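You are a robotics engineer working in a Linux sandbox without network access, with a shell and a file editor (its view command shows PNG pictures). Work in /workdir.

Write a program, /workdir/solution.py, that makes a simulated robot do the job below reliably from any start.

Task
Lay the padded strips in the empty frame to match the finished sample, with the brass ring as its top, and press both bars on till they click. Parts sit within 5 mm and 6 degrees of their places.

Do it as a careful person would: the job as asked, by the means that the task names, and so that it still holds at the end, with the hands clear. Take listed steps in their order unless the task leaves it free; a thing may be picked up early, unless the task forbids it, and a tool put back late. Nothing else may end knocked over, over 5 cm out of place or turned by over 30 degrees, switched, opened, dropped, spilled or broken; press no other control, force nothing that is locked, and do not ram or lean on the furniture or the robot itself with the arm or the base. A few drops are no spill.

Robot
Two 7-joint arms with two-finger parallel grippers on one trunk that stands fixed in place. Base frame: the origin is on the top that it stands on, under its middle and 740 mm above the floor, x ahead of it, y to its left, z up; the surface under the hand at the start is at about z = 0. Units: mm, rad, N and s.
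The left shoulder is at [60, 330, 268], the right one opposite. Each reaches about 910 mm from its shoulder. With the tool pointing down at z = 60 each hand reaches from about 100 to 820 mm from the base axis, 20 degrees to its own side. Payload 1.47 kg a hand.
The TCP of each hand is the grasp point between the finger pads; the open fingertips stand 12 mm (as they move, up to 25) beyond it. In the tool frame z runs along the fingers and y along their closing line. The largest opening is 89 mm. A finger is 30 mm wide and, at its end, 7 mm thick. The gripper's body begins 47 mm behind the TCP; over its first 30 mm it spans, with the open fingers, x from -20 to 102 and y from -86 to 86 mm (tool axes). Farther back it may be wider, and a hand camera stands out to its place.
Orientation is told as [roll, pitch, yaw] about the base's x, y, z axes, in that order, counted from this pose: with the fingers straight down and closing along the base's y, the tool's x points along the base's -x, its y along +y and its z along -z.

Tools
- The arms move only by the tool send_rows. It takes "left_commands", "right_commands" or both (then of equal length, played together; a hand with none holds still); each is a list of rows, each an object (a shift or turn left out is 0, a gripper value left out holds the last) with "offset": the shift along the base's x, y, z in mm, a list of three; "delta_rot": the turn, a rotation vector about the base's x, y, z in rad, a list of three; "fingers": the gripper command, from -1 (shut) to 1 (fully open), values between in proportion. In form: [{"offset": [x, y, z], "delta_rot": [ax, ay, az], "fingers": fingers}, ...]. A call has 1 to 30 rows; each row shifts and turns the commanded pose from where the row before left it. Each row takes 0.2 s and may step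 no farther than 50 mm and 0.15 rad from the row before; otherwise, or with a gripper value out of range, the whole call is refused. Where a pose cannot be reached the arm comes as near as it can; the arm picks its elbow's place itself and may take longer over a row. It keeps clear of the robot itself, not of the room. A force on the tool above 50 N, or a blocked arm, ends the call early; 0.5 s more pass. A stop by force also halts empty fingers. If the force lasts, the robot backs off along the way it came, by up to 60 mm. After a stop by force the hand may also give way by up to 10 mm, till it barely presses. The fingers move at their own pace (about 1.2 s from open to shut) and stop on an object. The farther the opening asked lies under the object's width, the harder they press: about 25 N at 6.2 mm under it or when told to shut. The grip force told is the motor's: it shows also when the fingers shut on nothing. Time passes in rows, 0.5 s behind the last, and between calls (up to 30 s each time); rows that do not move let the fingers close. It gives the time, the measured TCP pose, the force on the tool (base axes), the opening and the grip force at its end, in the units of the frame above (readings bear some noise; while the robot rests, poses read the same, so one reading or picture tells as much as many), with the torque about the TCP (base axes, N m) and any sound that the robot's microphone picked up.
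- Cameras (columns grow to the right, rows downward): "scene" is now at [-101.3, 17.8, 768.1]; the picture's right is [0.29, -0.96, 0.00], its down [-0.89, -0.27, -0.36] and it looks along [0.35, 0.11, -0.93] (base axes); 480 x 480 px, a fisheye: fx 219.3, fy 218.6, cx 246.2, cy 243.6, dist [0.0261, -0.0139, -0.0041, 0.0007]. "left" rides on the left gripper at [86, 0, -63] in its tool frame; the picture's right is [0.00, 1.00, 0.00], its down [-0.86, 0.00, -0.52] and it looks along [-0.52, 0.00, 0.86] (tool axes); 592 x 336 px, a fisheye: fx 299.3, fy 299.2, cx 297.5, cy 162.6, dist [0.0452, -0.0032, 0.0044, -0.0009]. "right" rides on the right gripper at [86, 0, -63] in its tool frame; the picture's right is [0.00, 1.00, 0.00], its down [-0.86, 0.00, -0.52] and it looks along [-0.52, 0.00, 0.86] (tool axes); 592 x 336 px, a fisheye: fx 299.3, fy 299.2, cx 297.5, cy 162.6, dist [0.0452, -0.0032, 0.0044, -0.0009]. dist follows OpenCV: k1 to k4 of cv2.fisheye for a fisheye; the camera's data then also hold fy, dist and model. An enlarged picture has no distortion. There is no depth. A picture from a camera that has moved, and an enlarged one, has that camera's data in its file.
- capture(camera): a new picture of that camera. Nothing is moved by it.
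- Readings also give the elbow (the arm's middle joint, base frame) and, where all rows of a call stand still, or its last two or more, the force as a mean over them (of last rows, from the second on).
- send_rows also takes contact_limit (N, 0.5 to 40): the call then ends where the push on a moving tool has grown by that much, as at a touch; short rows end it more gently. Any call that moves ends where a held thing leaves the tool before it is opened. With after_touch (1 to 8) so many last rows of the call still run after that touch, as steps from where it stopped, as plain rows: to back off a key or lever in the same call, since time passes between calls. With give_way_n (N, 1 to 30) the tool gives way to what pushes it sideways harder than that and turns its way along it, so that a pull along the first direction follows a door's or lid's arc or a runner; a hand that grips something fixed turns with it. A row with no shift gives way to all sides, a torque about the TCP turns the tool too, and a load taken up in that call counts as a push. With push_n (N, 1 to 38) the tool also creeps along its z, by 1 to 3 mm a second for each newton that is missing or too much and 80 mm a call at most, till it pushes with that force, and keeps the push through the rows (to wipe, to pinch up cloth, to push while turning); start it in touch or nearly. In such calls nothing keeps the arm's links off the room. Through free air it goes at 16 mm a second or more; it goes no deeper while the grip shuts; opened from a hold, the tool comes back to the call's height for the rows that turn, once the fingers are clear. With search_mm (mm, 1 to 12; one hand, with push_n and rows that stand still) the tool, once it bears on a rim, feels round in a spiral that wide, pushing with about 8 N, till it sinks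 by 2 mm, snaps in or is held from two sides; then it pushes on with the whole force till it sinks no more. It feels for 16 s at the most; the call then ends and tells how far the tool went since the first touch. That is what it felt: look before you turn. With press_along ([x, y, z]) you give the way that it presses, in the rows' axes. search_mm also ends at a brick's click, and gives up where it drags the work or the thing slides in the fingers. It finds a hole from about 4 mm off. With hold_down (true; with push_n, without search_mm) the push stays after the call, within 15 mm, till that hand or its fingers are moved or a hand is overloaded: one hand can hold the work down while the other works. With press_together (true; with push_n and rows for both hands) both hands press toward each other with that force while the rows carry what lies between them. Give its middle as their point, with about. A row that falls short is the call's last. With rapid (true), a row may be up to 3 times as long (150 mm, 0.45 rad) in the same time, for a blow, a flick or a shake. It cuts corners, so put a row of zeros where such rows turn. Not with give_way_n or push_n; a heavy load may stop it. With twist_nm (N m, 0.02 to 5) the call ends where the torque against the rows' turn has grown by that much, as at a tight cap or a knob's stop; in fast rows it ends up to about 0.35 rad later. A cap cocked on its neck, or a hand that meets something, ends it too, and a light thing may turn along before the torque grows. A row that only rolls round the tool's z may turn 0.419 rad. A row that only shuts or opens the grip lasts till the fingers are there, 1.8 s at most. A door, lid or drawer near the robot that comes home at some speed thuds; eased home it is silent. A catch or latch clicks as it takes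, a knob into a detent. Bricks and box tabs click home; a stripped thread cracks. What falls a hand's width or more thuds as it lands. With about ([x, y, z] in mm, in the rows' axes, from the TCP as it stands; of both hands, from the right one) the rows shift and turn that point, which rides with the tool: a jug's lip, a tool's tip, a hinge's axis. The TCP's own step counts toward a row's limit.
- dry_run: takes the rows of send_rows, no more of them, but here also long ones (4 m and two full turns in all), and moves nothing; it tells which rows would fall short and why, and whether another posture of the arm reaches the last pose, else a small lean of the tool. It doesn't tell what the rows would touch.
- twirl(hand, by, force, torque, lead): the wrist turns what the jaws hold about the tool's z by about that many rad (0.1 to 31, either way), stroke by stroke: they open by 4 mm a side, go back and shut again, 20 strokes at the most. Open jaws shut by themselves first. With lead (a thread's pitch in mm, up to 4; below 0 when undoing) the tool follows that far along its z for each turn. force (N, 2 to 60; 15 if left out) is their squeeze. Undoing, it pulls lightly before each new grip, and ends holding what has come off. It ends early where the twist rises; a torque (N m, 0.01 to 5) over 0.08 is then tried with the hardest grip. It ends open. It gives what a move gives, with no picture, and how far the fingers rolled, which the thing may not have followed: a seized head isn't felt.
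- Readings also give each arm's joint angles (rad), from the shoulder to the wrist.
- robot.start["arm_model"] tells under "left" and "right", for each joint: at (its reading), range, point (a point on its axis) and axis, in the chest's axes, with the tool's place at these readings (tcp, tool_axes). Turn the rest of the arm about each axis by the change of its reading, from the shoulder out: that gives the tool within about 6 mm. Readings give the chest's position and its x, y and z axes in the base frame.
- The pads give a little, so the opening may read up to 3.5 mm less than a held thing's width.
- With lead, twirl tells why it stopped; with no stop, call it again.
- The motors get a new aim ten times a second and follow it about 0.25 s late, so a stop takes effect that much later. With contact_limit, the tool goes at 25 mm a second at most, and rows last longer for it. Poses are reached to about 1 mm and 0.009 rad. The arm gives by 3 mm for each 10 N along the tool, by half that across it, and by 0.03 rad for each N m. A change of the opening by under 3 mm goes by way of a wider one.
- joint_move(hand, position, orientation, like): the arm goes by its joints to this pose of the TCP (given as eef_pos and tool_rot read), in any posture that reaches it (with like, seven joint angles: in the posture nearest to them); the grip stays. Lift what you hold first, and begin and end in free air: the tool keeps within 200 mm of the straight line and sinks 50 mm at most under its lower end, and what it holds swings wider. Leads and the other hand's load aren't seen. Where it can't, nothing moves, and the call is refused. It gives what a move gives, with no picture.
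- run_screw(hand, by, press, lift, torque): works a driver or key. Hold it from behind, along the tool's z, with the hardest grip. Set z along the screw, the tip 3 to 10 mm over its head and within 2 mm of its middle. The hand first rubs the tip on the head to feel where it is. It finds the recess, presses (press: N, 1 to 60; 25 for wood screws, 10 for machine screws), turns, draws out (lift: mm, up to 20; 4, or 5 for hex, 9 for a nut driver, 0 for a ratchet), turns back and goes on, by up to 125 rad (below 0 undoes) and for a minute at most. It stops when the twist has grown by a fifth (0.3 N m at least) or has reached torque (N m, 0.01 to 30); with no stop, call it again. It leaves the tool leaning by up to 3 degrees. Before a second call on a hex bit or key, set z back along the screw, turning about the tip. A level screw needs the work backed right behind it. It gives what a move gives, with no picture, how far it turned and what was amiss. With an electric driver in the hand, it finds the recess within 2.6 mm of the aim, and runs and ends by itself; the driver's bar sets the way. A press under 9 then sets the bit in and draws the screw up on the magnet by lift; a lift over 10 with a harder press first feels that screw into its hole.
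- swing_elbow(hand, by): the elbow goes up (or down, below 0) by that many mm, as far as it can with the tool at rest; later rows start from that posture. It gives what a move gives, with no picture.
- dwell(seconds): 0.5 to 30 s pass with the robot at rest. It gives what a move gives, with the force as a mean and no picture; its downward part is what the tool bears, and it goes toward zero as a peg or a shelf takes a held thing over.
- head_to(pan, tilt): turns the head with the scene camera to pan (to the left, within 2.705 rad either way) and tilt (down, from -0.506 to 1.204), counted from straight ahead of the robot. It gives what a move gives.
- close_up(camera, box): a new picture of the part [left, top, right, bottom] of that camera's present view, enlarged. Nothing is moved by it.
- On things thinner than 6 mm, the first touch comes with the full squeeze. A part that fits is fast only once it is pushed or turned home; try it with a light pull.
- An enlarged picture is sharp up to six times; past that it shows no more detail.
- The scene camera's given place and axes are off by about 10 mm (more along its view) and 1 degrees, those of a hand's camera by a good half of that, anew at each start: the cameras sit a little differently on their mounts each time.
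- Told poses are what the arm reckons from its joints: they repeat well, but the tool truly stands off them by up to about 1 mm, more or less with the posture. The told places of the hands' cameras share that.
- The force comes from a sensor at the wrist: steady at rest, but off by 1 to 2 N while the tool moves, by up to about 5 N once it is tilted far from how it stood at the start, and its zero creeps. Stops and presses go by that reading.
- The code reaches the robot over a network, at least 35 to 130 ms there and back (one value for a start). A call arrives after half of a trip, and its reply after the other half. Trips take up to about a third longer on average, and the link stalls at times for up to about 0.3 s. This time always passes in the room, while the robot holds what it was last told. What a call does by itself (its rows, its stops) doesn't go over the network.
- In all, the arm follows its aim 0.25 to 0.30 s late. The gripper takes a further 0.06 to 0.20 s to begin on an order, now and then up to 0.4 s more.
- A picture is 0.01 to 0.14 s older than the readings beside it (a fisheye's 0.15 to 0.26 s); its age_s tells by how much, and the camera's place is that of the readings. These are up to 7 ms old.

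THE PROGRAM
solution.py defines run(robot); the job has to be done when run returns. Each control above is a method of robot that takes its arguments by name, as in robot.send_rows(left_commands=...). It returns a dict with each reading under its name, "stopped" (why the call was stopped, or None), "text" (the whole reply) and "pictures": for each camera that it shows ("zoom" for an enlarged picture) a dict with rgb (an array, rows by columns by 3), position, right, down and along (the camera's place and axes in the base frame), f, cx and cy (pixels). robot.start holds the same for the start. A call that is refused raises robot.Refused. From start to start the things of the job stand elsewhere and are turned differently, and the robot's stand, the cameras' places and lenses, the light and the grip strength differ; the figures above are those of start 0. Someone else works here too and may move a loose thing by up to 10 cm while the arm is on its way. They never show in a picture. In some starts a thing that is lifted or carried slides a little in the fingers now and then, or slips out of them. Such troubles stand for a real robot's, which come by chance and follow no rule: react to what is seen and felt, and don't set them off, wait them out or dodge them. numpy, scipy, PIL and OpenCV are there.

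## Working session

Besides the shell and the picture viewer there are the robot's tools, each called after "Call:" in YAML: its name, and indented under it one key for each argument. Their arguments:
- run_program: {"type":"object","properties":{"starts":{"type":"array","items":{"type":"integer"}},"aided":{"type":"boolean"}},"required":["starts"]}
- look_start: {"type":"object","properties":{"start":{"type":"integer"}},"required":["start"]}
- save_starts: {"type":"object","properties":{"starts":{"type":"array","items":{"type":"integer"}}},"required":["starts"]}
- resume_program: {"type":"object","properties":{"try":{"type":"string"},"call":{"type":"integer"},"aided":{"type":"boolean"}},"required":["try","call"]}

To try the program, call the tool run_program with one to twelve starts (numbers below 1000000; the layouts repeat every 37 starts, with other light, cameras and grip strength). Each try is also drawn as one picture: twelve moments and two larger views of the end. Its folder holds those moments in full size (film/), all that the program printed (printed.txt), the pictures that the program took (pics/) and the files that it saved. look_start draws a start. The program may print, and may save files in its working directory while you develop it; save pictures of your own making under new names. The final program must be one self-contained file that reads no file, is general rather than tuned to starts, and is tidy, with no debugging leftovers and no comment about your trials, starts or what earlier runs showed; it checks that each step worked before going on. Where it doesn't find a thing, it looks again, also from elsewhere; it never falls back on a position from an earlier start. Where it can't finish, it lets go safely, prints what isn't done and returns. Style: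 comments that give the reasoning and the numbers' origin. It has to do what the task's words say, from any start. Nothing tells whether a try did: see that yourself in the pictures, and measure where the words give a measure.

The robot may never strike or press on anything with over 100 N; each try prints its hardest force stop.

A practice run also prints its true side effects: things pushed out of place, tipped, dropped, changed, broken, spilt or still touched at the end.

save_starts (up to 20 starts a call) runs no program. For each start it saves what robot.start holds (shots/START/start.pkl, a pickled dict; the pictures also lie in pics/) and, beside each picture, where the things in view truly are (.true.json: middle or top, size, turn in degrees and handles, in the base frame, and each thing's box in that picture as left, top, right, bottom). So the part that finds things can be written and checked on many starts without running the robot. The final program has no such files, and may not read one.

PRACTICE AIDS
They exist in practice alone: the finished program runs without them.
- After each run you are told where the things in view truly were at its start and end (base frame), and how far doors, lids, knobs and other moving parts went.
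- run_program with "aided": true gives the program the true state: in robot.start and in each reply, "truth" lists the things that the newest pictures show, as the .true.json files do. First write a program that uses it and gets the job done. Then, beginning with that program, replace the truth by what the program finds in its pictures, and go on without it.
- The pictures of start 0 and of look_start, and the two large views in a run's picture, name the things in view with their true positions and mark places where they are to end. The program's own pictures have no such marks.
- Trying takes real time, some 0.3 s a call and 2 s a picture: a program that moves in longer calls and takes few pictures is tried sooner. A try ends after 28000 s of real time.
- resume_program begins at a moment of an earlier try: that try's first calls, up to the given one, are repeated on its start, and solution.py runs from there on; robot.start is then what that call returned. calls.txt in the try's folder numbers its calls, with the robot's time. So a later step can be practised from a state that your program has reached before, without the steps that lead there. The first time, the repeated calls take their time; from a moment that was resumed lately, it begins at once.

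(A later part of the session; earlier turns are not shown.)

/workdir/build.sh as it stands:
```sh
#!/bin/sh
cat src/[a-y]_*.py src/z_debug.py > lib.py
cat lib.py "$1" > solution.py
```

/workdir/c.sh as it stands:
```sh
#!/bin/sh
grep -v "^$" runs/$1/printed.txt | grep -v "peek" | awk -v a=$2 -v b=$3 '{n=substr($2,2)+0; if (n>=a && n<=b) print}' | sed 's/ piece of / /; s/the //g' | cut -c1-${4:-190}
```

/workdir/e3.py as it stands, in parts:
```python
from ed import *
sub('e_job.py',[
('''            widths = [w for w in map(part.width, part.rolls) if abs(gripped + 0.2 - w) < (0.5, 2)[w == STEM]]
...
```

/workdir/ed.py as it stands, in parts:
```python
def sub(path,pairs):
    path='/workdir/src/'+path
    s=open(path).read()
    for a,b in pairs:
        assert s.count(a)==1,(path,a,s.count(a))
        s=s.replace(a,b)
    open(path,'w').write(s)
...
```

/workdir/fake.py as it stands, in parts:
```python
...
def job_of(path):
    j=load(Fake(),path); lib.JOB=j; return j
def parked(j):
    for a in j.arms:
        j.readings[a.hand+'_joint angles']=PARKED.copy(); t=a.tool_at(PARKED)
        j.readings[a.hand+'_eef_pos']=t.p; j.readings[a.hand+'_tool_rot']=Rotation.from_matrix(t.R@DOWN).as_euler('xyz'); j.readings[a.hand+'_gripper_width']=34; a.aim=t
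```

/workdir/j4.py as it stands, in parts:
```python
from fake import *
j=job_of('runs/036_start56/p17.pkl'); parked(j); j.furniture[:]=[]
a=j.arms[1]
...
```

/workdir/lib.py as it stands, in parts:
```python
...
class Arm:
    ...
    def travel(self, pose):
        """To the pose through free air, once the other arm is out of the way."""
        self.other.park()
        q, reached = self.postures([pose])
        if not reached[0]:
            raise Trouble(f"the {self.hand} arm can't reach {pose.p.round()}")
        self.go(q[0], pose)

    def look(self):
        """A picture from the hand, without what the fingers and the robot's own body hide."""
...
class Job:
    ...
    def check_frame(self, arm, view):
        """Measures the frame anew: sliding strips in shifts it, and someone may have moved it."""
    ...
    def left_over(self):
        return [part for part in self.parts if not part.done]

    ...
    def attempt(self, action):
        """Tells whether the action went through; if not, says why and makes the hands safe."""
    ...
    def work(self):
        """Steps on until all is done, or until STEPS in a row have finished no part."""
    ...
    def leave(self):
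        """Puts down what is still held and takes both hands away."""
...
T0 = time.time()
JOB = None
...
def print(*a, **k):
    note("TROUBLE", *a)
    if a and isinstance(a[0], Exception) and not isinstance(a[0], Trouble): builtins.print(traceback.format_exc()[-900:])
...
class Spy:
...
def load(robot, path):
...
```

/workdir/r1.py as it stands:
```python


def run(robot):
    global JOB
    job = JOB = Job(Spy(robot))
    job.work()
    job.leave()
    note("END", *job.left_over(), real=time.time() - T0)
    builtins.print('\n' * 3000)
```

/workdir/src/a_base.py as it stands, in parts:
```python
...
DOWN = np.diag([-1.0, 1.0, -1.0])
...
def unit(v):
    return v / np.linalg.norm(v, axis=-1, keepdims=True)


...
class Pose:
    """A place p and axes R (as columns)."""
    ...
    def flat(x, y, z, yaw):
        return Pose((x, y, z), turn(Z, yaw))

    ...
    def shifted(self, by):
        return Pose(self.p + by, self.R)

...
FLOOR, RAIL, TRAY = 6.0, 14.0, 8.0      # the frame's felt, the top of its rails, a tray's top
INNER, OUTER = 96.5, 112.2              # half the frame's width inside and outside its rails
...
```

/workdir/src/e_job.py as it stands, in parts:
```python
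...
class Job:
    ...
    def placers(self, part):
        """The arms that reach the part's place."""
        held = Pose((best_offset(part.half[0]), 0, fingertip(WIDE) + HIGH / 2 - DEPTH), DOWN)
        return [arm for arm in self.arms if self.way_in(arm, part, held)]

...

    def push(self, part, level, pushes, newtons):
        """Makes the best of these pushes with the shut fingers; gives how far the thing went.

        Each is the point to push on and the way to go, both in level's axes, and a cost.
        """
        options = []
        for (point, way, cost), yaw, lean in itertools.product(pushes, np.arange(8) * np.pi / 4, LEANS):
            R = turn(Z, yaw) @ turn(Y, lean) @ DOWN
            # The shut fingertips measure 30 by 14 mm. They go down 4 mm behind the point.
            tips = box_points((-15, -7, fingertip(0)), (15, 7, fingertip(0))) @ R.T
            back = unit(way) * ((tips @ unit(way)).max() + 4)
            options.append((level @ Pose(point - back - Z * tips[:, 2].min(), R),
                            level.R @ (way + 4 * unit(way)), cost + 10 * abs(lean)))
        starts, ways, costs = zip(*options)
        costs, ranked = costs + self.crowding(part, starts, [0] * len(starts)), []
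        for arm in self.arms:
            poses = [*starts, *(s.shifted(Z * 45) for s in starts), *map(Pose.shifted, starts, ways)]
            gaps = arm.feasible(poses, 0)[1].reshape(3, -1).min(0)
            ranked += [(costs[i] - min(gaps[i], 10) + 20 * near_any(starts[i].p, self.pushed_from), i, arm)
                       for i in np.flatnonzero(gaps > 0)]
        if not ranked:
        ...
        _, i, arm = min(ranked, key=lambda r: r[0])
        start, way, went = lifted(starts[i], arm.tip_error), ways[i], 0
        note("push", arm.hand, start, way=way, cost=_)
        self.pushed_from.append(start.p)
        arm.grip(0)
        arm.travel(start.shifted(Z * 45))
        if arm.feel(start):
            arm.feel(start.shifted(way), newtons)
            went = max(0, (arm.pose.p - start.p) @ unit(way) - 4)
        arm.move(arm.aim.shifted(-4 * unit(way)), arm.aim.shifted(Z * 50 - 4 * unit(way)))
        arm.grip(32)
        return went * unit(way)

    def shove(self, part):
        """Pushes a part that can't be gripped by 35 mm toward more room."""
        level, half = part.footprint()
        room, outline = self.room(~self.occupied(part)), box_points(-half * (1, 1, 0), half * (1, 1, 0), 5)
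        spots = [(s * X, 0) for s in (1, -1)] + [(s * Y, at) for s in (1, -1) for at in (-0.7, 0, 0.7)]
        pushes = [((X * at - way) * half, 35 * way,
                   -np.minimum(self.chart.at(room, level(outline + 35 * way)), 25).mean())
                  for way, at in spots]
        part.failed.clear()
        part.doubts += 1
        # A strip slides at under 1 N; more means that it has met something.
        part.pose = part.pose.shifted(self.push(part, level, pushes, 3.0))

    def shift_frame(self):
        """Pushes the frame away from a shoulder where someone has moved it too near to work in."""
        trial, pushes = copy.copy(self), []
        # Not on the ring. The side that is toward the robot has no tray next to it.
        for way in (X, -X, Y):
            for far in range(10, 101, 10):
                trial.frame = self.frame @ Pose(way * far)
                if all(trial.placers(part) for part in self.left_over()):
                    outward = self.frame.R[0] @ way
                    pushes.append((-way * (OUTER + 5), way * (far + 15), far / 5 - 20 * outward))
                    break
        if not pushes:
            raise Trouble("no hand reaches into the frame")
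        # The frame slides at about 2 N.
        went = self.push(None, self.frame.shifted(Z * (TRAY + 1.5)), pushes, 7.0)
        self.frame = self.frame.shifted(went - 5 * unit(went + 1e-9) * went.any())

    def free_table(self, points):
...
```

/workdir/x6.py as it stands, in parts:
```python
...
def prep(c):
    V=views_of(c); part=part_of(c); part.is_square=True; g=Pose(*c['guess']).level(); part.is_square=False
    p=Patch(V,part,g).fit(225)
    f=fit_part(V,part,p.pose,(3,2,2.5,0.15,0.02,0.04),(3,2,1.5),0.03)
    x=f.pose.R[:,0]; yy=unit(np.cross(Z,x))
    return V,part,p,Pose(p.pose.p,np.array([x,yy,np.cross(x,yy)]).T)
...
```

```bash
cd /workdir; cat > /tmp/e.py <<'E'
from ed import *
sub('e_job.py',[
("def push(self, part, level, pushes, newtons):","def push(self, part, level, pushes, gap, newtons):"),
("""both in level's axes, and a cost.
""","""both in level's axes, and a cost.
        The fingers go down gap mm behind that point.
"""),
("14 mm. They go down 4 mm behind the point.","14 mm."),
("((tips @ unit(way)).max() + 4)","((tips @ unit(way)).max() + gap)"),
("(way + 4 * unit(way)), cost","(way + gap * unit(way)), cost"),
("@ unit(way) - 4)","@ unit(way) - gap)"),
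("self.push(part, level, pushes, 3.0)","self.push(part, level, pushes, 4, 3.0)"),
("""pushes.append((-way * (OUTER + 5), way * (far + 15), far / 5 - 20 * outward))""","""pushes.append((-way * OUTER, way * (far + 10), far / 5 - 20 * outward))"""),
("""        # The frame slides at about 2 N.
        went = self.push(None, self.frame.shifted(Z * (TRAY + 1.5)), pushes, 7.0)
        self.frame = self.frame.shifted(went - 5 * unit(went + 1e-9) * went.any())
""","""        # Its place may be known only roughly; it slides at about 2 N.
        self.frame = self.frame.shifted(self.push(None, self.frame.shifted(Z * (TRAY + 1.5)), pushes, 10, 7.0))
"""),
("""        # Not on the ring. The side that is toward the robot has no tray next to it.
""","""        # Not on the ring, and outward if it can be: trays may stand close by at its sides.
"""),
])
E
PYTHONPATH=. python3 /tmp/e.py && ./build.sh r1.py; cat > j7.py <<'E'
from fake import *
import sys
j=job_of('runs/036_start56/p17.pkl'); parked(j); j.furniture[:]=[]
class Stop(Exception): pass
out=[]
def note(*a,**k):
    if a[0]=='push': out.append((a[1][0],k['way'].round().astype(int)[:2].tolist(),round(float(np.arccos(-a[2].R[2,2])),2))); raise Stop
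lib.note=note
for p in j.parts:
    if not p.done: p.pose=None
for p in j.parts: p.done=False; p.pose=None
for x in range(250,330,20):
    row=[]
    for y in (-300,-270,-240,-210,-180,180,210,240,270,300):
        j.frame=Pose.flat(x,y,0,-1.57)
        bad=[k for k,p in enumerate(j.parts) if not j.placers(p)]
        if not bad: row.append('.'); continue
        try: j.shift_frame()
        except Stop: row.append(str(out[-1]).replace(' ','').replace("'",''))
        except Trouble as e: row.append(str(e)[:12])
    print(x,' '.join('%-18s'%r for r in row),flush=True)
E
time OMP_NUM_THREADS=1 python3 j7.py
```

```text
250 no hand can        no hand can        (l,[70,0],0.45)    (l,[50,0],0.3)     (l,[40,0],0.0)     (r,[40,0],0.0)     (r,[50,0],0.3)     (r,[70,0],0.45)    no hand can        no hand can       
270 (r,[0,120],0.3)    (l,[60,0],0.85)    (l,[50,0],0.3)     (l,[30,0],0.0)     .                  .                  (r,[30,0],0.0)     (r,[50,0],0.3)     (r,[70,0],0.85)    (l,[0,-120],0.3)  
290 (l,[40,0],0.6)     (l,[40,0],0.45)    (l,[30,0],0.3)     .                  .                  .                  .                  (r,[30,0],0.3)     (r,[50,0],0.45)    (l,[50,0],0.6)    
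310 .                  .                  .                  .                  .                  .                  .                  .                  (r,[30,0],0.0)     (r,[30,0],0.3)    
real	3m12.631s
user	3m10.836s
sys	0m0.590s
```

```bash
cd /workdir; cat > x9.py <<'E'


def run(robot):
    global JOB
    job = JOB = load(Spy(robot), '/workdir/runs/036_start58/prep.pkl')
    went = job.push(None, job.frame.shifted(Z * 10), [(-Y * INNER, -Y * 72, 0)], 10, 7.0)
    job.frame = job.frame.shifted(went)
    note("MOVED", went, job.frame, str([k for k, p in enumerate(job.parts) if not job.placers(p)]))
    def check():
        arm = [a for a in job.arms if not a.parked][0]
        pose = Pose.flat(*job.frame.p[:2], 160, arm.pose.yaw + np.pi) @ Pose(X * 20, DOWN)
        arm.travel(pose)
        for _ in range(2):
            ok = job.check_frame(arm, arm.look()); note("CHECK", ok, job.frame)
            if ok: break
    job.attempt(check)
    job.attempt(job.shift_frame)
    note("SHIFTED", job.frame, str([k for k, p in enumerate(job.parts) if not job.placers(p)]))
    job.attempt(check)
    job.parts[1:] = []
    job.work()
    job.leave()
    note("END", *job.left_over(), real=time.time() - T0)
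    builtins.print('\n' * 3000)
E
./build.sh x9.py; python3 -c "import pickle; print('call', pickle.load(open('runs/036_start58/prep.pkl','rb'))['call'])"
```

```text
call 61
```

Call:
resume_program:
  try: "036_start58"
  call: 61

```text
start 58: the program ran to its end; ended at 158 s after 51 calls; force stops 0; side effects: none; picture: runs/037_start58/film.png
truly, at the start (base frame, mm): patchwork frame middle [374.0, -265.0, 11.0], turned -93.0 degrees; long padded strip middle [245.0, 52.0, 17.0], turned -90.0 degrees; short padded strip middle [163.0, -309.0, 9.0], turned -23.0 degrees; short padded strip middle [289.0, -19.0, 17.0], turned -88.0 degrees; short padded strip middle [442.0, 3.0, 17.0], turned -110.0 degrees; long padded strip middle [154.0, 30.0, 9.0], turned 63.0 degrees; short padded strip middle [240.0, -90.0, 17.0], turned 98.0 degrees; short padded strip middle [326.0, -39.0, 17.0], turned 91.0 degrees; long padded strip middle [154.0, -147.0, 9.0], turned 129.0 degrees; short padded strip middle [418.0, 150.0, 17.0], turned -70.0 degrees; padded square middle [341.0, 121.0, 17.0], turned 130.0 degrees; short padded strip middle [367.0, -464.0, 17.0], turned -176.0 degrees; long padded strip middle [257.0, -772.0, 9.0], turned -58.0 degrees; long padded strip middle [109.0, -568.0, 9.0], turned -140.0 degrees; short padded strip middle [152.0, -420.0, 9.0], turned 156.0 degrees; long padded strip middle [571.0, -467.0, 13.0], turned 176.0 degrees
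truly, at the end (base frame, mm): patchwork frame middle [392.0, -266.0, 11.0], turned -93.0 degrees; long padded strip middle [245.0, 52.0, 17.0], turned -90.0 degrees; short padded strip middle [163.0, -309.0, 9.0], turned -23.0 degrees; short padded strip middle [289.0, -19.0, 17.0], turned -88.0 degrees; short padded strip middle [442.0, 3.0, 17.0], turned -110.0 degrees; long padded strip middle [289.0, -271.0, 15.0], turned 87.0 degrees; short padded strip middle [240.0, -90.0, 17.0], turned 98.0 degrees; short padded strip middle [326.0, -39.0, 17.0], turned 91.0 degrees; long padded strip middle [154.0, -147.0, 9.0], turned 129.0 degrees; short padded strip middle [418.0, 150.0, 17.0], turned -70.0 degrees; padded square middle [341.0, 121.0, 17.0], turned 130.0 degrees; short padded strip middle [367.0, -464.0, 17.0], turned -176.0 degrees; short padded strip middle [152.0, -420.0, 9.0], turned 156.0 degrees; long padded strip middle [571.0, -467.0, 13.0], turned 176.0 degrees; long padded strip middle [343.0, -685.0, 17.0], turned 170.0 degrees; long padded strip middle [286.0, -533.0, 17.0], turned -144.0 degrees
```

```bash
cd /workdir; grep -v "^$" runs/037_start58/printed.txt | cut -c1-200 | head -40
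```

```text
  78 #61 push left <279.8 -259.4 34.2|0.000 0.000 -1.629> way=[-81.9 4.8 0] cost=-10.00
  94 #68 MOVED [-7.5 0.4 0] <351.6 -263.6 0.0|0.000 0.000 -1.629> []
  98 #71 CHECK True <358.4 -264.0 0.0|0.000 0.000 -1.626>
  98 #71 push left <229.4 -256.9 33.7|0.000 0.000 -1.626> way=[30 -1.6 0] cost=-27.97
 110 #77 SHIFTED <377.7 -265.1 0.0|0.000 0.000 -1.626> []
 114 #80 CHECK True <377.3 -264.9 0.0|0.000 0.000 -1.628>
 114 #80 look left z=115.00 slant=0.50 side=0.00 across=0.50
 118 #83 locate the white piece of 172 mm ('<154.8 28.7 13.0|0.000 0.000 1.102>', '169.86', '0.76', np.int64(1)) ('<154.9 28.7 13.0|0.000 0.000 1.102>', '169.87', '0.76', np.int64(1))
 124 #87    way <153.8 29.3 9.0|0.000 0.001 1.098> belief=1.00 odds=1.00 o=0.85
 124 #87    way <153.3 28.7 11.3|1.249 -0.004 1.095> belief=0.50 odds=1.00 o=0.82
 124 #87    way <154.5 28.0 11.8|-1.254 0.004 -2.046> belief=0.50 odds=0.04 o=0.82
 124 #87 fit the white piece of 172 mm <153.8 29.3 9.0|0.000 0.001 1.098> q=0.80 L=171.58 o=0.85 e=[1 1] truth=None
 130 #90 grip left <145.9 13.3 38.0|0.000 0.000 1.098> want=[145.7 13.3 37.4] width=19.60 direct=True skew=False
 138 #97 in hand <-17.9 0.0 29.0|0.000 0.000 0.000> <-18.5 -0.1 29.2|0.000 -0.007 -0.000> sure=0.90
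 138 #97 frame <377.0 -265.1 0.0|0.000 0.000 -1.625>
 138 #97 lay <289.6 -288.6 44.3|0.000 0.007 1.516> rise=1.20 tight=False aside=3.50
 146 #103 end <288.5 -289.0 45.5|0.002 0.007 1.516> want=[289.2 -289 45.5] force=[0.9 -0.8 0.1] turn=[-0.001 -0.002 0]
 152 #107 press 3.00 high=0.10 force=[0 -0.1 0.8]
 153 #108 saved 18 real=171.16
 154 #110 refused <400.0 -99.2 359.9|0.000 0.009 1.986> <259.2 125.0 1100.0|-0.304 -0.969 2.705> q=[8.8 2.6 0.3 13.4 -0 15.3 -2.5] to=[8 -1 0 6 0 5 -2]
 158 #112 END real=175.35
```

View /workdir/runs/037_start58/film.png

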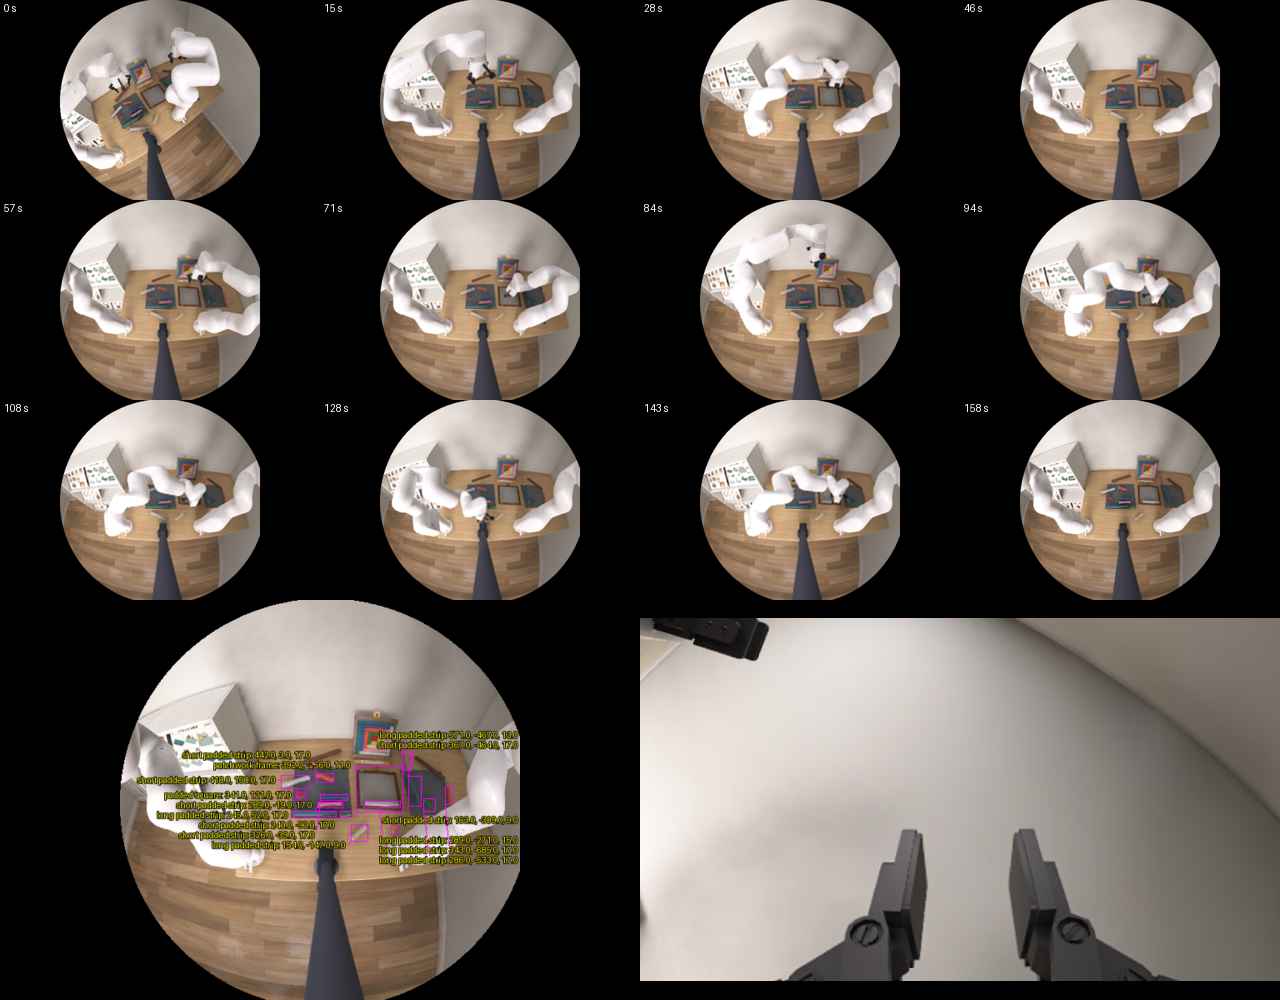

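```bash
cd /workdir; ./build.sh r1.py
```

```text
(no output)
```

Call:
run_program:
  starts: [79,81,99,102,104,107,108,109]

```text
start 79: the program ran to its end; ended at 1097 s after 742 calls; force stops 0; side effects: none; picture: runs/038_start79/film.png
truly, at the start (base frame, mm): patchwork frame middle [372.0, 224.0, 11.0], turned -89.0 degrees; long padded strip middle [230.0, 642.0, 17.0], turned 86.0 degrees; short padded strip middle [173.0, 405.0, 9.0], turned -94.0 degrees; short padded strip middle [293.0, 582.0, 17.0], turned -90.0 degrees; short padded strip middle [137.0, 616.0, 9.0], turned 154.0 degrees; long padded strip middle [341.0, 562.0, 17.0], turned -90.0 degrees; short padded strip middle [162.0, 217.0, 9.0], turned 65.0 degrees; short padded strip middle [389.0, 582.0, 17.0], turned -90.0 degrees; long padded strip middle [427.0, 404.0, 17.0], turned 117.0 degrees; short padded strip middle [437.0, 552.0, 17.0], turned -90.0 degrees; padded square middle [586.0, 394.0, 9.0], turned -87.0 degrees; short padded strip middle [199.0, 1.0, 15.0], turned 52.0 degrees; long padded strip middle [168.0, -262.0, 9.0], turned 48.0 degrees; long padded strip middle [293.0, -8.0, 17.0], turned -90.0 degrees; short padded strip middle [163.0, -133.0, 9.0], turned 108.0 degrees; long padded strip middle [525.0, -138.0, 15.0], turned -111.0 degrees
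truly, at the end (base frame, mm): patchwork frame middle [372.0, 224.0, 11.0], turned -89.0 degrees; long padded strip middle [441.0, 225.0, 15.0], turned 91.0 degrees; short padded strip middle [356.0, 157.0, 15.0], turned -179.0 degrees; short padded strip middle [345.0, 268.0, 15.0], turned 1.0 degrees; long padded strip middle [270.0, 212.0, 15.0], turned -89.0 degrees; short padded strip middle [346.0, 249.0, 15.0], turned 1.0 degrees; short padded strip middle [345.0, 288.0, 15.0], turned 0.0 degrees; long padded strip middle [310.0, 212.0, 15.0], turned 90.0 degrees; short padded strip middle [356.0, 137.0, 15.0], turned -179.0 degrees; padded square middle [356.0, 223.0, 15.0], turned -179.0 degrees; short padded strip middle [345.0, 309.0, 15.0], turned -180.0 degrees; long padded strip middle [330.0, 212.0, 15.0], turned 91.0 degrees; long padded strip middle [421.0, 223.0, 15.0], turned -89.0 degrees; short padded strip middle [356.0, 177.0, 15.0], turned -179.0 degrees; long padded strip middle [290.0, 212.0, 15.0], turned -89.0 degrees; long padded strip middle [402.0, 223.0, 15.0], turned 91.0 degrees

start 81: the program ran to its end; ended at 413 s after 183 calls; force stops 0; side effects: none; picture: runs/038_start81/film.png
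truly, at the start (base frame, mm): patchwork frame middle [354.0, -278.0, 11.0], turned -88.0 degrees; long padded strip middle [193.0, -47.0, 9.0], turned -89.0 degrees; short padded strip middle [142.0, -258.0, 9.0], turned 152.0 degrees; short padded strip middle [279.0, 150.0, 17.0], turned 72.0 degrees; short padded strip middle [140.0, -12.0, 9.0], turned -84.0 degrees; long padded strip middle [341.0, 62.0, 17.0], turned -90.0 degrees; short padded strip middle [260.0, 35.0, 17.0], turned 12.0 degrees; short padded strip middle [389.0, 82.0, 17.0], turned -90.0 degrees; long padded strip middle [245.0, -78.0, 17.0], turned 105.0 degrees; short padded strip middle [638.0, -78.0, 9.0], turned -137.0 degrees; padded square middle [419.0, -61.0, 17.0], turned 13.0 degrees; short padded strip middle [274.0, -500.0, 17.0], turned -62.0 degrees; long padded strip middle [373.0, -449.0, 17.0], turned 54.0 degrees; long padded strip middle [335.0, -731.0, 15.0], turned -98.0 degrees; short padded strip middle [168.0, -436.0, 9.0], turned -43.0 degrees; long padded strip middle [153.0, -558.0, 9.0], turned -48.0 degrees
truly, at the end (base frame, mm): patchwork frame middle [297.0, -277.0, 11.0], turned -89.0 degrees; long padded strip middle [193.0, -47.0, 9.0], turned -89.0 degrees; short padded strip middle [142.0, -258.0, 9.0], turned 152.0 degrees; short padded strip middle [279.0, 150.0, 17.0], turned 72.0 degrees; short padded strip middle [140.0, -12.0, 9.0], turned -84.0 degrees; long padded strip middle [341.0, 62.0, 17.0], turned -90.0 degrees; short padded strip middle [260.0, 35.0, 17.0], turned 12.0 degrees; short padded strip middle [389.0, 82.0, 17.0], turned -90.0 degrees; long padded strip middle [245.0, -78.0, 17.0], turned 105.0 degrees; short padded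 strip middle [638.0, -78.0, 9.0], turned -137.0 degrees; padded square middle [419.0, -61.0, 17.0], turned 13.0 degrees; short padded strip middle [274.0, -500.0, 17.0], turned -62.0 degrees; long padded strip middle [373.0, -449.0, 17.0], turned 54.0 degrees; long padded strip middle [335.0, -731.0, 15.0], turned -98.0 degrees; short padded strip middle [168.0, -436.0, 9.0], turned -43.0 degrees; long padded strip middle [153.0, -558.0, 9.0], turned -48.0 degrees

start 99: the program ran to its end; ended at 1019 s after 709 calls; force stops 0; side effects: none; picture: runs/038_start99/film.png
truly, at the start (base frame, mm): patchwork frame middle [316.0, 180.0, 11.0], turned -90.0 degrees; long padded strip middle [195.0, 502.0, 17.0], turned -90.0 degrees; short padded strip middle [337.0, 531.0, 17.0], turned 2.0 degrees; short padded strip middle [243.0, 532.0, 17.0], turned -90.0 degrees; short padded strip middle [382.0, 358.0, 17.0], turned 103.0 degrees; long padded strip middle [72.0, 508.0, 9.0], turned -89.0 degrees; short padded strip middle [149.0, 275.0, 9.0], turned 12.0 degrees; short padded strip middle [395.0, 518.0, 17.0], turned -84.0 degrees; long padded strip middle [97.0, 205.0, 9.0], turned 8.0 degrees; short padded strip middle [568.0, 439.0, 9.0], turned 91.0 degrees; padded square middle [288.0, 465.0, 17.0], turned 118.0 degrees; short padded strip middle [91.0, 54.0, 9.0], turned 106.0 degrees; long padded strip middle [280.0, -7.0, 17.0], turned 3.0 degrees; long padded strip middle [192.0, -102.0, 17.0], turned 178.0 degrees; short padded strip middle [286.0, -165.0, 17.0], turned 20.0 degrees; long padded strip middle [351.0, -237.0, 17.0], turned 8.0 degrees
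truly, at the end (base frame, mm): patchwork frame middle [316.0, 177.0, 11.0], turned -90.0 degrees; long padded strip middle [387.0, 177.0, 15.0], turned -90.0 degrees; short padded strip middle [300.0, 110.0, 15.0], turned 180.0 degrees; short padded strip middle [290.0, 222.0, 15.0], turned 0.0 degrees; long padded strip middle [214.0, 167.0, 15.0], turned -90.0 degrees; short padded strip middle [289.0, 203.0, 15.0], turned 0.0 degrees; short padded strip middle [291.0, 242.0, 15.0], turned 180.0 degrees; long padded strip middle [253.0, 166.0, 15.0], turned -90.0 degrees; short padded strip middle [299.0, 91.0, 15.0], turned 0.0 degrees; padded square middle [301.0, 177.0, 15.0], turned 90.0 degrees; short padded strip middle [291.0, 263.0, 15.0], turned 0.0 degrees; long padded strip middle [274.0, 167.0, 15.0], turned 90.0 degrees; long padded strip middle [366.0, 177.0, 15.0], turned -91.0 degrees; short padded strip middle [300.0, 130.0, 15.0], turned 0.0 degrees; long padded strip middle [234.0, 167.0, 15.0], turned 90.0 degrees; long padded strip middle [346.0, 176.0, 15.0], turned -90.0 degrees

start 102: the program ran to its end; ended at 907 s after 621 calls; force stops 0; side effects: none; picture: runs/038_start102/film.png
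truly, at the start (base frame, mm): patchwork frame middle [366.0, -170.0, 11.0], turned -90.0 degrees; long padded strip middle [245.0, 152.0, 17.0], turned -90.0 degrees; short padded strip middle [426.0, 200.0, 17.0], turned 175.0 degrees; short padded strip middle [341.0, 252.0, 17.0], turned -174.0 degrees; short padded strip middle [299.0, 4.0, 17.0], turned 69.0 degrees; long padded strip middle [68.0, 141.0, 9.0], turned -126.0 degrees; short padded strip middle [170.0, 58.0, 9.0], turned 22.0 degrees; short padded strip middle [402.0, 110.0, 17.0], turned 144.0 degrees; long padded strip middle [411.0, 4.0, 17.0], turned 96.0 degrees; short padded strip middle [616.0, 129.0, 9.0], turned -54.0 degrees; padded square middle [582.0, -18.0, 9.0], turned -100.0 degrees; short padded strip middle [138.0, -153.0, 9.0], turned 58.0 degrees; long padded strip middle [182.0, -633.0, 9.0], turned -45.0 degrees; long padded strip middle [164.0, -357.0, 9.0], turned 67.0 degrees; short padded strip middle [301.0, -547.0, 17.0], turned -93.0 degrees; long padded strip middle [315.0, -368.0, 17.0], turned -149.0 degrees
truly, at the end (base frame, mm): patchwork frame middle [366.0, -171.0, 11.0], turned -90.0 degrees; long padded strip middle [436.0, -171.0, 15.0], turned -90.0 degrees; short padded strip middle [350.0, -197.0, 15.0], turned 180.0 degrees; short padded strip middle [349.0, -238.0, 15.0], turned 180.0 degrees; short padded strip middle [340.0, -125.0, 15.0], turned -1.0 degrees; long padded strip middle [264.0, -181.0, 15.0], turned -90.0 degrees; short padded strip middle [340.0, -145.0, 15.0], turned 0.0 degrees; short padded strip middle [340.0, -105.0, 15.0], turned 180.0 degrees; long padded strip middle [304.0, -182.0, 15.0], turned 90.0 degrees; short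 padded strip middle [350.0, -257.0, 15.0], turned 180.0 degrees; padded square middle [349.0, -171.0, 15.0], turned 0.0 degrees; short padded strip middle [341.0, -84.0, 15.0], turned 0.0 degrees; long padded strip middle [324.0, -181.0, 15.0], turned 90.0 degrees; long padded strip middle [416.0, -172.0, 15.0], turned 90.0 degrees; short padded strip middle [350.0, -218.0, 15.0], turned 0.0 degrees; long padded strip middle [284.0, -181.0, 15.0], turned -90.0 degrees

start 104: the program ran to its end; ended at 1008 s after 713 calls; force stops 0; side effects: none; picture: runs/038_start104/film.png
truly, at the start (base frame, mm): patchwork frame middle [381.0, -71.0, 11.0], turned -87.0 degrees; long padded strip middle [245.0, 248.0, 17.0], turned -87.0 degrees; short padded strip middle [468.0, 136.0, 17.0], turned -46.0 degrees; short padded strip middle [72.0, 181.0, 9.0], turned -44.0 degrees; short padded strip middle [299.0, 147.0, 17.0], turned -87.0 degrees; long padded strip middle [346.0, 234.0, 17.0], turned 102.0 degrees; short padded strip middle [136.0, 43.0, 9.0], turned 140.0 degrees; short padded strip middle [387.0, 287.0, 17.0], turned -87.0 degrees; long padded strip middle [396.0, 143.0, 17.0], turned -87.0 degrees; short padded strip middle [511.0, 319.0, 17.0], turned -173.0 degrees; padded square middle [606.0, 117.0, 9.0], turned -12.0 degrees; short padded strip middle [160.0, -496.0, 9.0], turned -71.0 degrees; long padded strip middle [204.0, -316.0, 9.0], turned 85.0 degrees; long padded strip middle [296.0, -425.0, 17.0], turned -168.0 degrees; short padded strip middle [377.0, -337.0, 17.0], turned -7.0 degrees; long padded strip middle [541.0, -320.0, 14.0], turned -60.0 degrees
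truly, at the end (base frame, mm): patchwork frame middle [381.0, -72.0, 11.0], turned -87.0 degrees; long padded strip middle [451.0, -68.0, 15.0], turned -87.0 degrees; short padded strip middle [366.0, -100.0, 15.0], turned 3.0 degrees; short padded strip middle [369.0, -139.0, 15.0], turned 3.0 degrees; short padded strip middle [353.0, -27.0, 15.0], turned -177.0 degrees; long padded strip middle [280.0, -87.0, 15.0], turned 93.0 degrees; short padded strip middle [353.0, -48.0, 15.0], turned -177.0 degrees; short padded strip middle [352.0, -7.0, 15.0], turned 3.0 degrees; long padded strip middle [319.0, -86.0, 15.0], turned -87.0 degrees; short padded strip middle [369.0, -159.0, 15.0], turned -177.0 degrees; padded square middle [365.0, -74.0, 15.0], turned 3.0 degrees; short padded strip middle [351.0, 13.0, 15.0], turned 3.0 degrees; long padded strip middle [339.0, -85.0, 15.0], turned 93.0 degrees; long padded strip middle [432.0, -70.0, 15.0], turned -87.0 degrees; short padded strip middle [367.0, -120.0, 15.0], turned 3.0 degrees; long padded strip middle [299.0, -86.0, 15.0], turned -87.0 degrees

start 107: the program ran to its end; ended at 944 s after 664 calls; force stops 0; side effects: none; picture: runs/038_start107/film.png
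truly, at the start (base frame, mm): patchwork frame middle [373.0, -165.0, 11.0], turned -87.0 degrees; long padded strip middle [143.0, 120.0, 14.0], turned -9.0 degrees; short padded strip middle [210.0, -149.0, 9.0], turned -75.0 degrees; short padded strip middle [292.0, 240.0, 17.0], turned -112.0 degrees; short padded strip middle [282.0, 62.0, 17.0], turned -92.0 degrees; long padded strip middle [351.0, 220.0, 17.0], turned -90.0 degrees; short padded strip middle [127.0, -39.0, 9.0], turned 82.0 degrees; short padded strip middle [177.0, 209.0, 14.0], turned 20.0 degrees; long padded strip middle [387.0, 3.0, 17.0], turned 177.0 degrees; short padded strip middle [656.0, 54.0, 9.0], turned -134.0 degrees; padded square middle [472.0, 72.0, 17.0], turned 125.0 degrees; short padded strip middle [150.0, -471.0, 9.0], turned 117.0 degrees; long padded strip middle [170.0, -635.0, 9.0], turned 50.0 degrees; long padded strip middle [264.0, -419.0, 17.0], turned -83.0 degrees; short padded strip middle [158.0, -306.0, 9.0], turned 55.0 degrees; long padded strip middle [335.0, -456.0, 17.0], turned -101.0 degrees
truly, at the end (base frame, mm): patchwork frame middle [373.0, -165.0, 11.0], turned -87.0 degrees; long padded strip middle [442.0, -161.0, 15.0], turned -87.0 degrees; short padded strip middle [358.0, -193.0, 15.0], turned 3.0 degrees; short padded strip middle [360.0, -233.0, 15.0], turned -177.0 degrees; short padded strip middle [344.0, -122.0, 15.0], turned -177.0 degrees; long padded strip middle [271.0, -182.0, 15.0], turned -87.0 degrees; short padded strip middle [345.0, -141.0, 15.0], turned -177.0 degrees; short padded strip middle [343.0, -102.0, 15.0], turned 3.0 degrees; long padded strip middle [311.0, -179.0, 15.0], turned 93.0 degrees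; short padded strip middle [361.0, -253.0, 15.0], turned -177.0 degrees; padded square middle [356.0, -167.0, 15.0], turned 94.0 degrees; short padded strip middle [342.0, -81.0, 15.0], turned -177.0 degrees; long padded strip middle [331.0, -178.0, 15.0], turned 93.0 degrees; long padded strip middle [422.0, -163.0, 15.0], turned 93.0 degrees; short padded strip middle [359.0, -213.0, 15.0], turned 3.0 degrees; long padded strip middle [291.0, -181.0, 15.0], turned -87.0 degrees

start 108: the program ran to its end; ended at 994 s after 701 calls; force stops 0; side effects: none; picture: runs/038_start108/film.png
truly, at the start (base frame, mm): patchwork frame middle [367.0, -270.0, 11.0], turned -90.0 degrees; long padded strip middle [153.0, -103.0, 14.0], turned -166.0 degrees; short padded strip middle [133.0, -221.0, 9.0], turned -140.0 degrees; short padded strip middle [398.0, 178.0, 9.0], turned -1.0 degrees; short padded strip middle [97.0, 64.0, 9.0], turned 93.0 degrees; long padded strip middle [341.0, 62.0, 17.0], turned -90.0 degrees; short padded strip middle [420.0, 52.0, 17.0], turned 169.0 degrees; short padded strip middle [587.0, -43.0, 9.0], turned -81.0 degrees; long padded strip middle [143.0, -25.0, 9.0], turned -10.0 degrees; short padded strip middle [423.0, -59.0, 17.0], turned -88.0 degrees; padded square middle [567.0, 114.0, 9.0], turned -37.0 degrees; short padded strip middle [84.0, -742.0, 9.0], turned -34.0 degrees; long padded strip middle [406.0, -462.0, 17.0], turned -82.0 degrees; long padded strip middle [297.0, -478.0, 17.0], turned -85.0 degrees; short padded strip middle [230.0, -493.0, 17.0], turned 96.0 degrees; long padded strip middle [358.0, -704.0, 17.0], turned -92.0 degrees
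truly, at the end (base frame, mm): patchwork frame middle [367.0, -270.0, 11.0], turned -90.0 degrees; long padded strip middle [437.0, -270.0, 15.0], turned 90.0 degrees; short padded strip middle [350.0, -297.0, 15.0], turned -179.0 degrees; short padded strip middle [351.0, -337.0, 15.0], turned -180.0 degrees; short padded strip middle [341.0, -225.0, 15.0], turned 0.0 degrees; long padded strip middle [265.0, -281.0, 15.0], turned -90.0 degrees; short padded strip middle [340.0, -245.0, 15.0], turned -180.0 degrees; short padded strip middle [340.0, -205.0, 15.0], turned -180.0 degrees; long padded strip middle [304.0, -282.0, 15.0], turned -89.0 degrees; short padded strip middle [351.0, -357.0, 15.0], turned -180.0 degrees; padded square middle [350.0, -271.0, 15.0], turned -89.0 degrees; short padded strip middle [341.0, -184.0, 15.0], turned 0.0 degrees; long padded strip middle [324.0, -281.0, 15.0], turned -89.0 degrees; long padded strip middle [417.0, -271.0, 15.0], turned -90.0 degrees; short padded strip middle [351.0, -317.0, 15.0], turned 180.0 degrees; long padded strip middle [284.0, -281.0, 15.0], turned 90.0 degrees

start 109: the program ran to its end; ended at 1084 s after 781 calls; force stops 0; side effects: none; picture: runs/038_start109/film.png
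truly, at the start (base frame, mm): patchwork frame middle [356.0, -166.0, 11.0], turned -90.0 degrees; long padded strip middle [89.0, 151.0, 9.0], turned -42.0 degrees; short padded strip middle [315.0, 55.0, 17.0], turned 7.0 degrees; short padded strip middle [396.0, 2.0, 17.0], turned 171.0 degrees; short padded strip middle [154.0, 23.0, 9.0], turned 30.0 degrees; long padded strip middle [336.0, 209.0, 17.0], turned 80.0 degrees; short padded strip middle [593.0, 110.0, 9.0], turned -125.0 degrees; short padded strip middle [389.0, 182.0, 17.0], turned -90.0 degrees; long padded strip middle [616.0, 8.0, 9.0], turned -163.0 degrees; short padded strip middle [443.0, 178.0, 17.0], turned 82.0 degrees; padded square middle [562.0, 187.0, 9.0], turned 15.0 degrees; short padded strip middle [269.0, -420.0, 17.0], turned -88.0 degrees; long padded strip middle [563.0, -443.0, 10.0], turned -71.0 degrees; long padded strip middle [317.0, -408.0, 17.0], turned -88.0 degrees; long padded strip middle [152.0, -453.0, 9.0], turned 99.0 degrees; long padded strip middle [272.0, -642.0, 14.0], turned 94.0 degrees
truly, at the end (base frame, mm): patchwork frame middle [356.0, -166.0, 11.0], turned -90.0 degrees; long padded strip middle [427.0, -166.0, 15.0], turned -90.0 degrees; short padded strip middle [340.0, -194.0, 15.0], turned 0.0 degrees; short padded strip middle [340.0, -233.0, 15.0], turned 180.0 degrees; short padded strip middle [330.0, -121.0, 15.0], turned 0.0 degrees; long padded strip middle [254.0, -177.0, 15.0], turned 90.0 degrees; short padded strip middle [329.0, -141.0, 15.0], turned 180.0 degrees; short padded strip middle [330.0, -101.0, 15.0], turned 0.0 degrees; long padded strip middle [293.0, -177.0, 15.0], turned -90.0 degrees; short padded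 strip middle [340.0, -253.0, 15.0], turned 0.0 degrees; padded square middle [340.0, -167.0, 15.0], turned -90.0 degrees; short padded strip middle [330.0, -81.0, 15.0], turned 0.0 degrees; long padded strip middle [314.0, -177.0, 15.0], turned -90.0 degrees; long padded strip middle [407.0, -167.0, 15.0], turned -90.0 degrees; short padded strip middle [340.0, -213.0, 15.0], turned 0.0 degrees; long padded strip middle [274.0, -177.0, 15.0], turned 90.0 degrees
```

```bash
cd /workdir; for s in 79 81 99 102 104 107 108 109; do echo "== $s"; grep -E "TROUBLE|END| push " runs/038_start$s/printed.txt | sed 's/ piece of / /; s/the //g' | cut -c1-150 | head -32; done
```

```text
== 79
 136 #94 TROUBLE views of white 172 mm don't agree
 336 #235 TROUBLE cream 72 mm isn't where it seemed to be
 540 #370 TROUBLE fingers shut to 0.0 mm on red 32 mm
1096 #742 END real=1784.27
== 81
  75 #61 push left <158.6 -290.0 36.7|0.000 0.850 -0.000> way=[60 -0 0] cost=-3.66
  93 #68 TROUBLE joint_move was refused: it found no way there; nothing moved
  93 #68 push left <272.5 -419.4 37.1|0.000 -0.300 -1.571> way=[0 110 0] cost=11.00
 114 #74 push left <272.5 -391.3 37.8|0.000 -0.450 -1.571> way=[0 80 0] cost=6.50
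 128 #79 push left <143.3 -266.1 37.9|0.000 -0.600 -1.571> way=[60 -0 0] cost=14.13
 145 #85 push left <272.5 -395.5 37.1|0.000 -0.300 -1.571> way=[0 80 0] cost=25.00
 162 #91 push left <272.5 -395.5 37.1|0.000 -0.300 -1.571> way=[0 80 0] cost=25.00
 176 #96 push left <272.5 -395.5 37.1|0.000 -0.300 -1.571> way=[0 80 0] cost=25.00
 190 #101 push left <272.5 -395.5 37.1|0.000 -0.300 -1.571> way=[0 80 0] cost=25.00
 204 #106 push left <272.5 -395.5 37.1|0.000 -0.300 -1.571> way=[0 80 0] cost=25.00
 218 #111 push left <272.5 -395.5 37.1|0.000 -0.300 -1.571> way=[0 80 0] cost=25.00
 232 #116 push left <272.5 -395.5 37.1|0.000 -0.300 -1.571> way=[0 80 0] cost=25.00
 246 #121 push left <272.5 -395.5 37.1|0.000 -0.300 -1.571> way=[0 80 0] cost=25.00
 260 #126 push left <272.5 -395.5 37.1|0.000 -0.300 -1.571> way=[0 80 0] cost=25.00
 273 #131 push left <272.5 -395.5 37.1|0.000 -0.300 -1.571> way=[0 80 0] cost=25.00
 287 #136 push left <272.5 -395.5 37.1|0.000 -0.300 -1.571> way=[0 80 0] cost=25.00
 300 #141 push left <272.5 -395.5 37.1|0.000 -0.300 -1.571> way=[0 80 0] cost=25.00
 313 #146 push left <272.5 -395.5 37.1|0.000 -0.300 -1.571> way=[0 80 0] cost=25.00
 327 #151 push left <272.5 -395.5 37.1|0.000 -0.300 -1.571> way=[0 80 0] cost=25.00
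 341 #156 push left <272.5 -395.5 37.1|0.000 -0.300 -1.571> way=[0 80 0] cost=25.00
 354 #161 push left <272.5 -395.5 37.1|0.000 -0.300 -1.571> way=[0 80 0] cost=25.00
 368 #166 push left <272.5 -395.5 37.1|0.000 -0.300 -1.571> way=[0 80 0] cost=25.00
 381 #171 push left <272.5 -395.5 37.1|0.000 -0.300 -1.571> way=[0 80 0] cost=25.00
 395 #176 push left <272.5 -395.5 37.1|0.000 -0.300 -1.571> way=[0 80 0] cost=25.00
 413 #183 END white 172 mm white piece of 152 mm pink piece of 132 mm pink piece of 112 mm cream piece of 92 mm cream piece of 72 mm yellow piece of 5
== 99
1018 #709 END real=1645.89
== 102
 683 #467 TROUBLE fingers didn't get down beside blue 152 mm
 906 #621 END real=1486.60
== 104
 320 #231 TROUBLE fingers didn't get down beside yellow 52 mm
 342 #243 TROUBLE fingers didn't get down beside yellow 52 mm
 358 #253 TROUBLE fingers didn't get down beside yellow 52 mm
 370 #262 push left <208.5 -272.0 33.6|0.000 0.000 1.478> way=[-3.6 -38.8 0] cost=-35.00
 398 #278 TROUBLE fingers didn't get down beside yellow 52 mm
 420 #290 TROUBLE fingers didn't get down beside yellow 52 mm
 433 #300 TROUBLE fingers didn't get down beside yellow 52 mm
 444 #308 push left <205.6 -306.6 33.6|0.000 0.000 1.476> way=[-3.7 -38.8 0] cost=-34.67
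 537 #366 TROUBLE views of yellow 32 mm don't agree
1008 #713 END real=1655.87
== 107
 265 #189 TROUBLE right arm was stopped: stopped (right hand): held thing left tool; commanded pose is now measured one
 312 #225 TROUBLE views of cream 72 mm don't agree
 944 #664 END real=1559.13
== 108
 336 #230 TROUBLE fingers shut to 0.0 mm on cream 92 mm
 994 #701 END real=1622.98
== 109
 231 #171 TROUBLE fingers didn't get down beside pink 112 mm
 299 #218 TROUBLE cream 92 mm isn't where it seemed to be
 326 #240 TROUBLE views of cream 92 mm don't agree
 334 #246 TROUBLE cream 92 mm isn't where it seemed to be
 350 #258 TROUBLE what was taken for cream 92 mm is cream piece of 72 mm
 534 #379 TROUBLE fingers shut to 18.0 mm on yellow 52 mm
1084 #781 END real=1753.88
```

```bash
cd /workdir; ./c.sh 038_start81 0 96 220; sed -n 55,92p runs/038_start81/calls.txt | cut -c1-120 | tr '\n' ';'; ls runs/038_start81/pics | tail -8; ls runs/038_start81/film
```

```text
  40 #30 calibrated left <339.0 -278.1 0.0|0.000 0.000 -1.536> mount=[-1.5 2.8 -4.7 -0.9 1.1 -0.7] tip=-0.02
  71 #53 calibrated right <338.2 -278.3 0.0|0.000 0.000 -1.534> mount=[-11 0.9 -20.9 1 -0 -0.7] tip=-0.12
  75 #61 push left <158.6 -290.0 36.7|0.000 0.850 -0.000> way=[60 -0 0] cost=-3.66
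  90 #64 refused <252.5 3.0 359.6|-0.002 0.000 1.502> <158.6 -290.0 81.7|0.000 0.850 -0.000> q=[9.6 -3.3 0.6 20 0.2 14.7 -6.2] to=[11.5 10.2 0 10.6 7.5 15.2 -22.2]
  92 #66 refused <224.3 -173.9 125.2|0.000 -0.005 0.466> <158.6 -290.0 81.7|0.000 0.850 -0.000> q=[12.1 3.2 0.5 19.5 -0.2 8.8 -14] to=[11.5 10.2 0 10.6 7.5 15.2 -22.2]
  93 #68 refused <223.5 -174.3 210.4|0.000 0.002 0.485> <158.6 -290.0 81.7|0.000 0.850 -0.000> q=[11.9 2.2 0.7 18.3 -0.1 11 -13.9] to=[11.5 10.2 0 10.6 7.5 15.2 -22.2]
  93 #68 TROUBLE joint_move was refused: it found no way there; nothing moved
  93 #68 push left <272.5 -419.4 37.1|0.000 -0.300 -1.571> way=[0 110 0] cost=11.00
 114 #74 push left <272.5 -391.3 37.8|0.000 -0.450 -1.571> way=[0 80 0] cost=6.50
 128 #79 push left <143.3 -266.1 37.9|0.000 -0.600 -1.571> way=[60 -0 0] cost=14.13
 145 #85 push left <272.5 -395.5 37.1|0.000 -0.300 -1.571> way=[0 80 0] cost=25.00
 162 #91 push left <272.5 -395.5 37.1|0.000 -0.300 -1.571> way=[0 80 0] cost=25.00
 176 #96 push left <272.5 -395.5 37.1|0.000 -0.300 -1.571> way=[0 80 0] cost=25.00
55 75.4 s joint_move;56 75.4 s close_up;57 75.5 s close_up;58 75.6 s close_up;59 77.1 s close_up;60 77.2 s close_up;61 77.3 s close_up;62 86.6 s send_rows;63 89.5 s joint_move;64 91.5 s joint_move;65 92.8 s joint_move;66 99.7 s send_rows;67 105.2 s joint_move;68 108.2 s send_rows;69 111.0 s send_rows;70 112.3 s send_rows;71 113.7 s send_rows;72 120.7 s send_rows;73 121.9 s joint_move;74 125.1 s send_rows;75 126.3 s send_rows;76 127.8 s send_rows;77 134.8 s send_rows;78 136.7 s joint_move;79 138.8 s joint_move;80 141.9 s send_rows;81 143.2 s send_rows;82 144.7 s send_rows;83 151.6 s send_rows;84 153.7 s joint_move;85 156.1 s joint_move;86 159.3 s send_rows;87 160.9 s send_rows;88 162.3 s send_rows;89 169.5 s send_rows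;90 170.4 s joint_move;91 173.7 s send_rows;92 174.9 s send_rows;069_zoom.json
069_zoom.png
070_zoom.json
070_zoom.png
072_zoom.json
072_zoom.png
073_zoom.json
073_zoom.png
00_0s.png
01_24s.png
02_41s.png
03_65s.png
04_92s.png
05_111s.png
06_143s.png
07_170s.png
08_225s.png
09_281s.png
10_338s.png
11_413s.png
```

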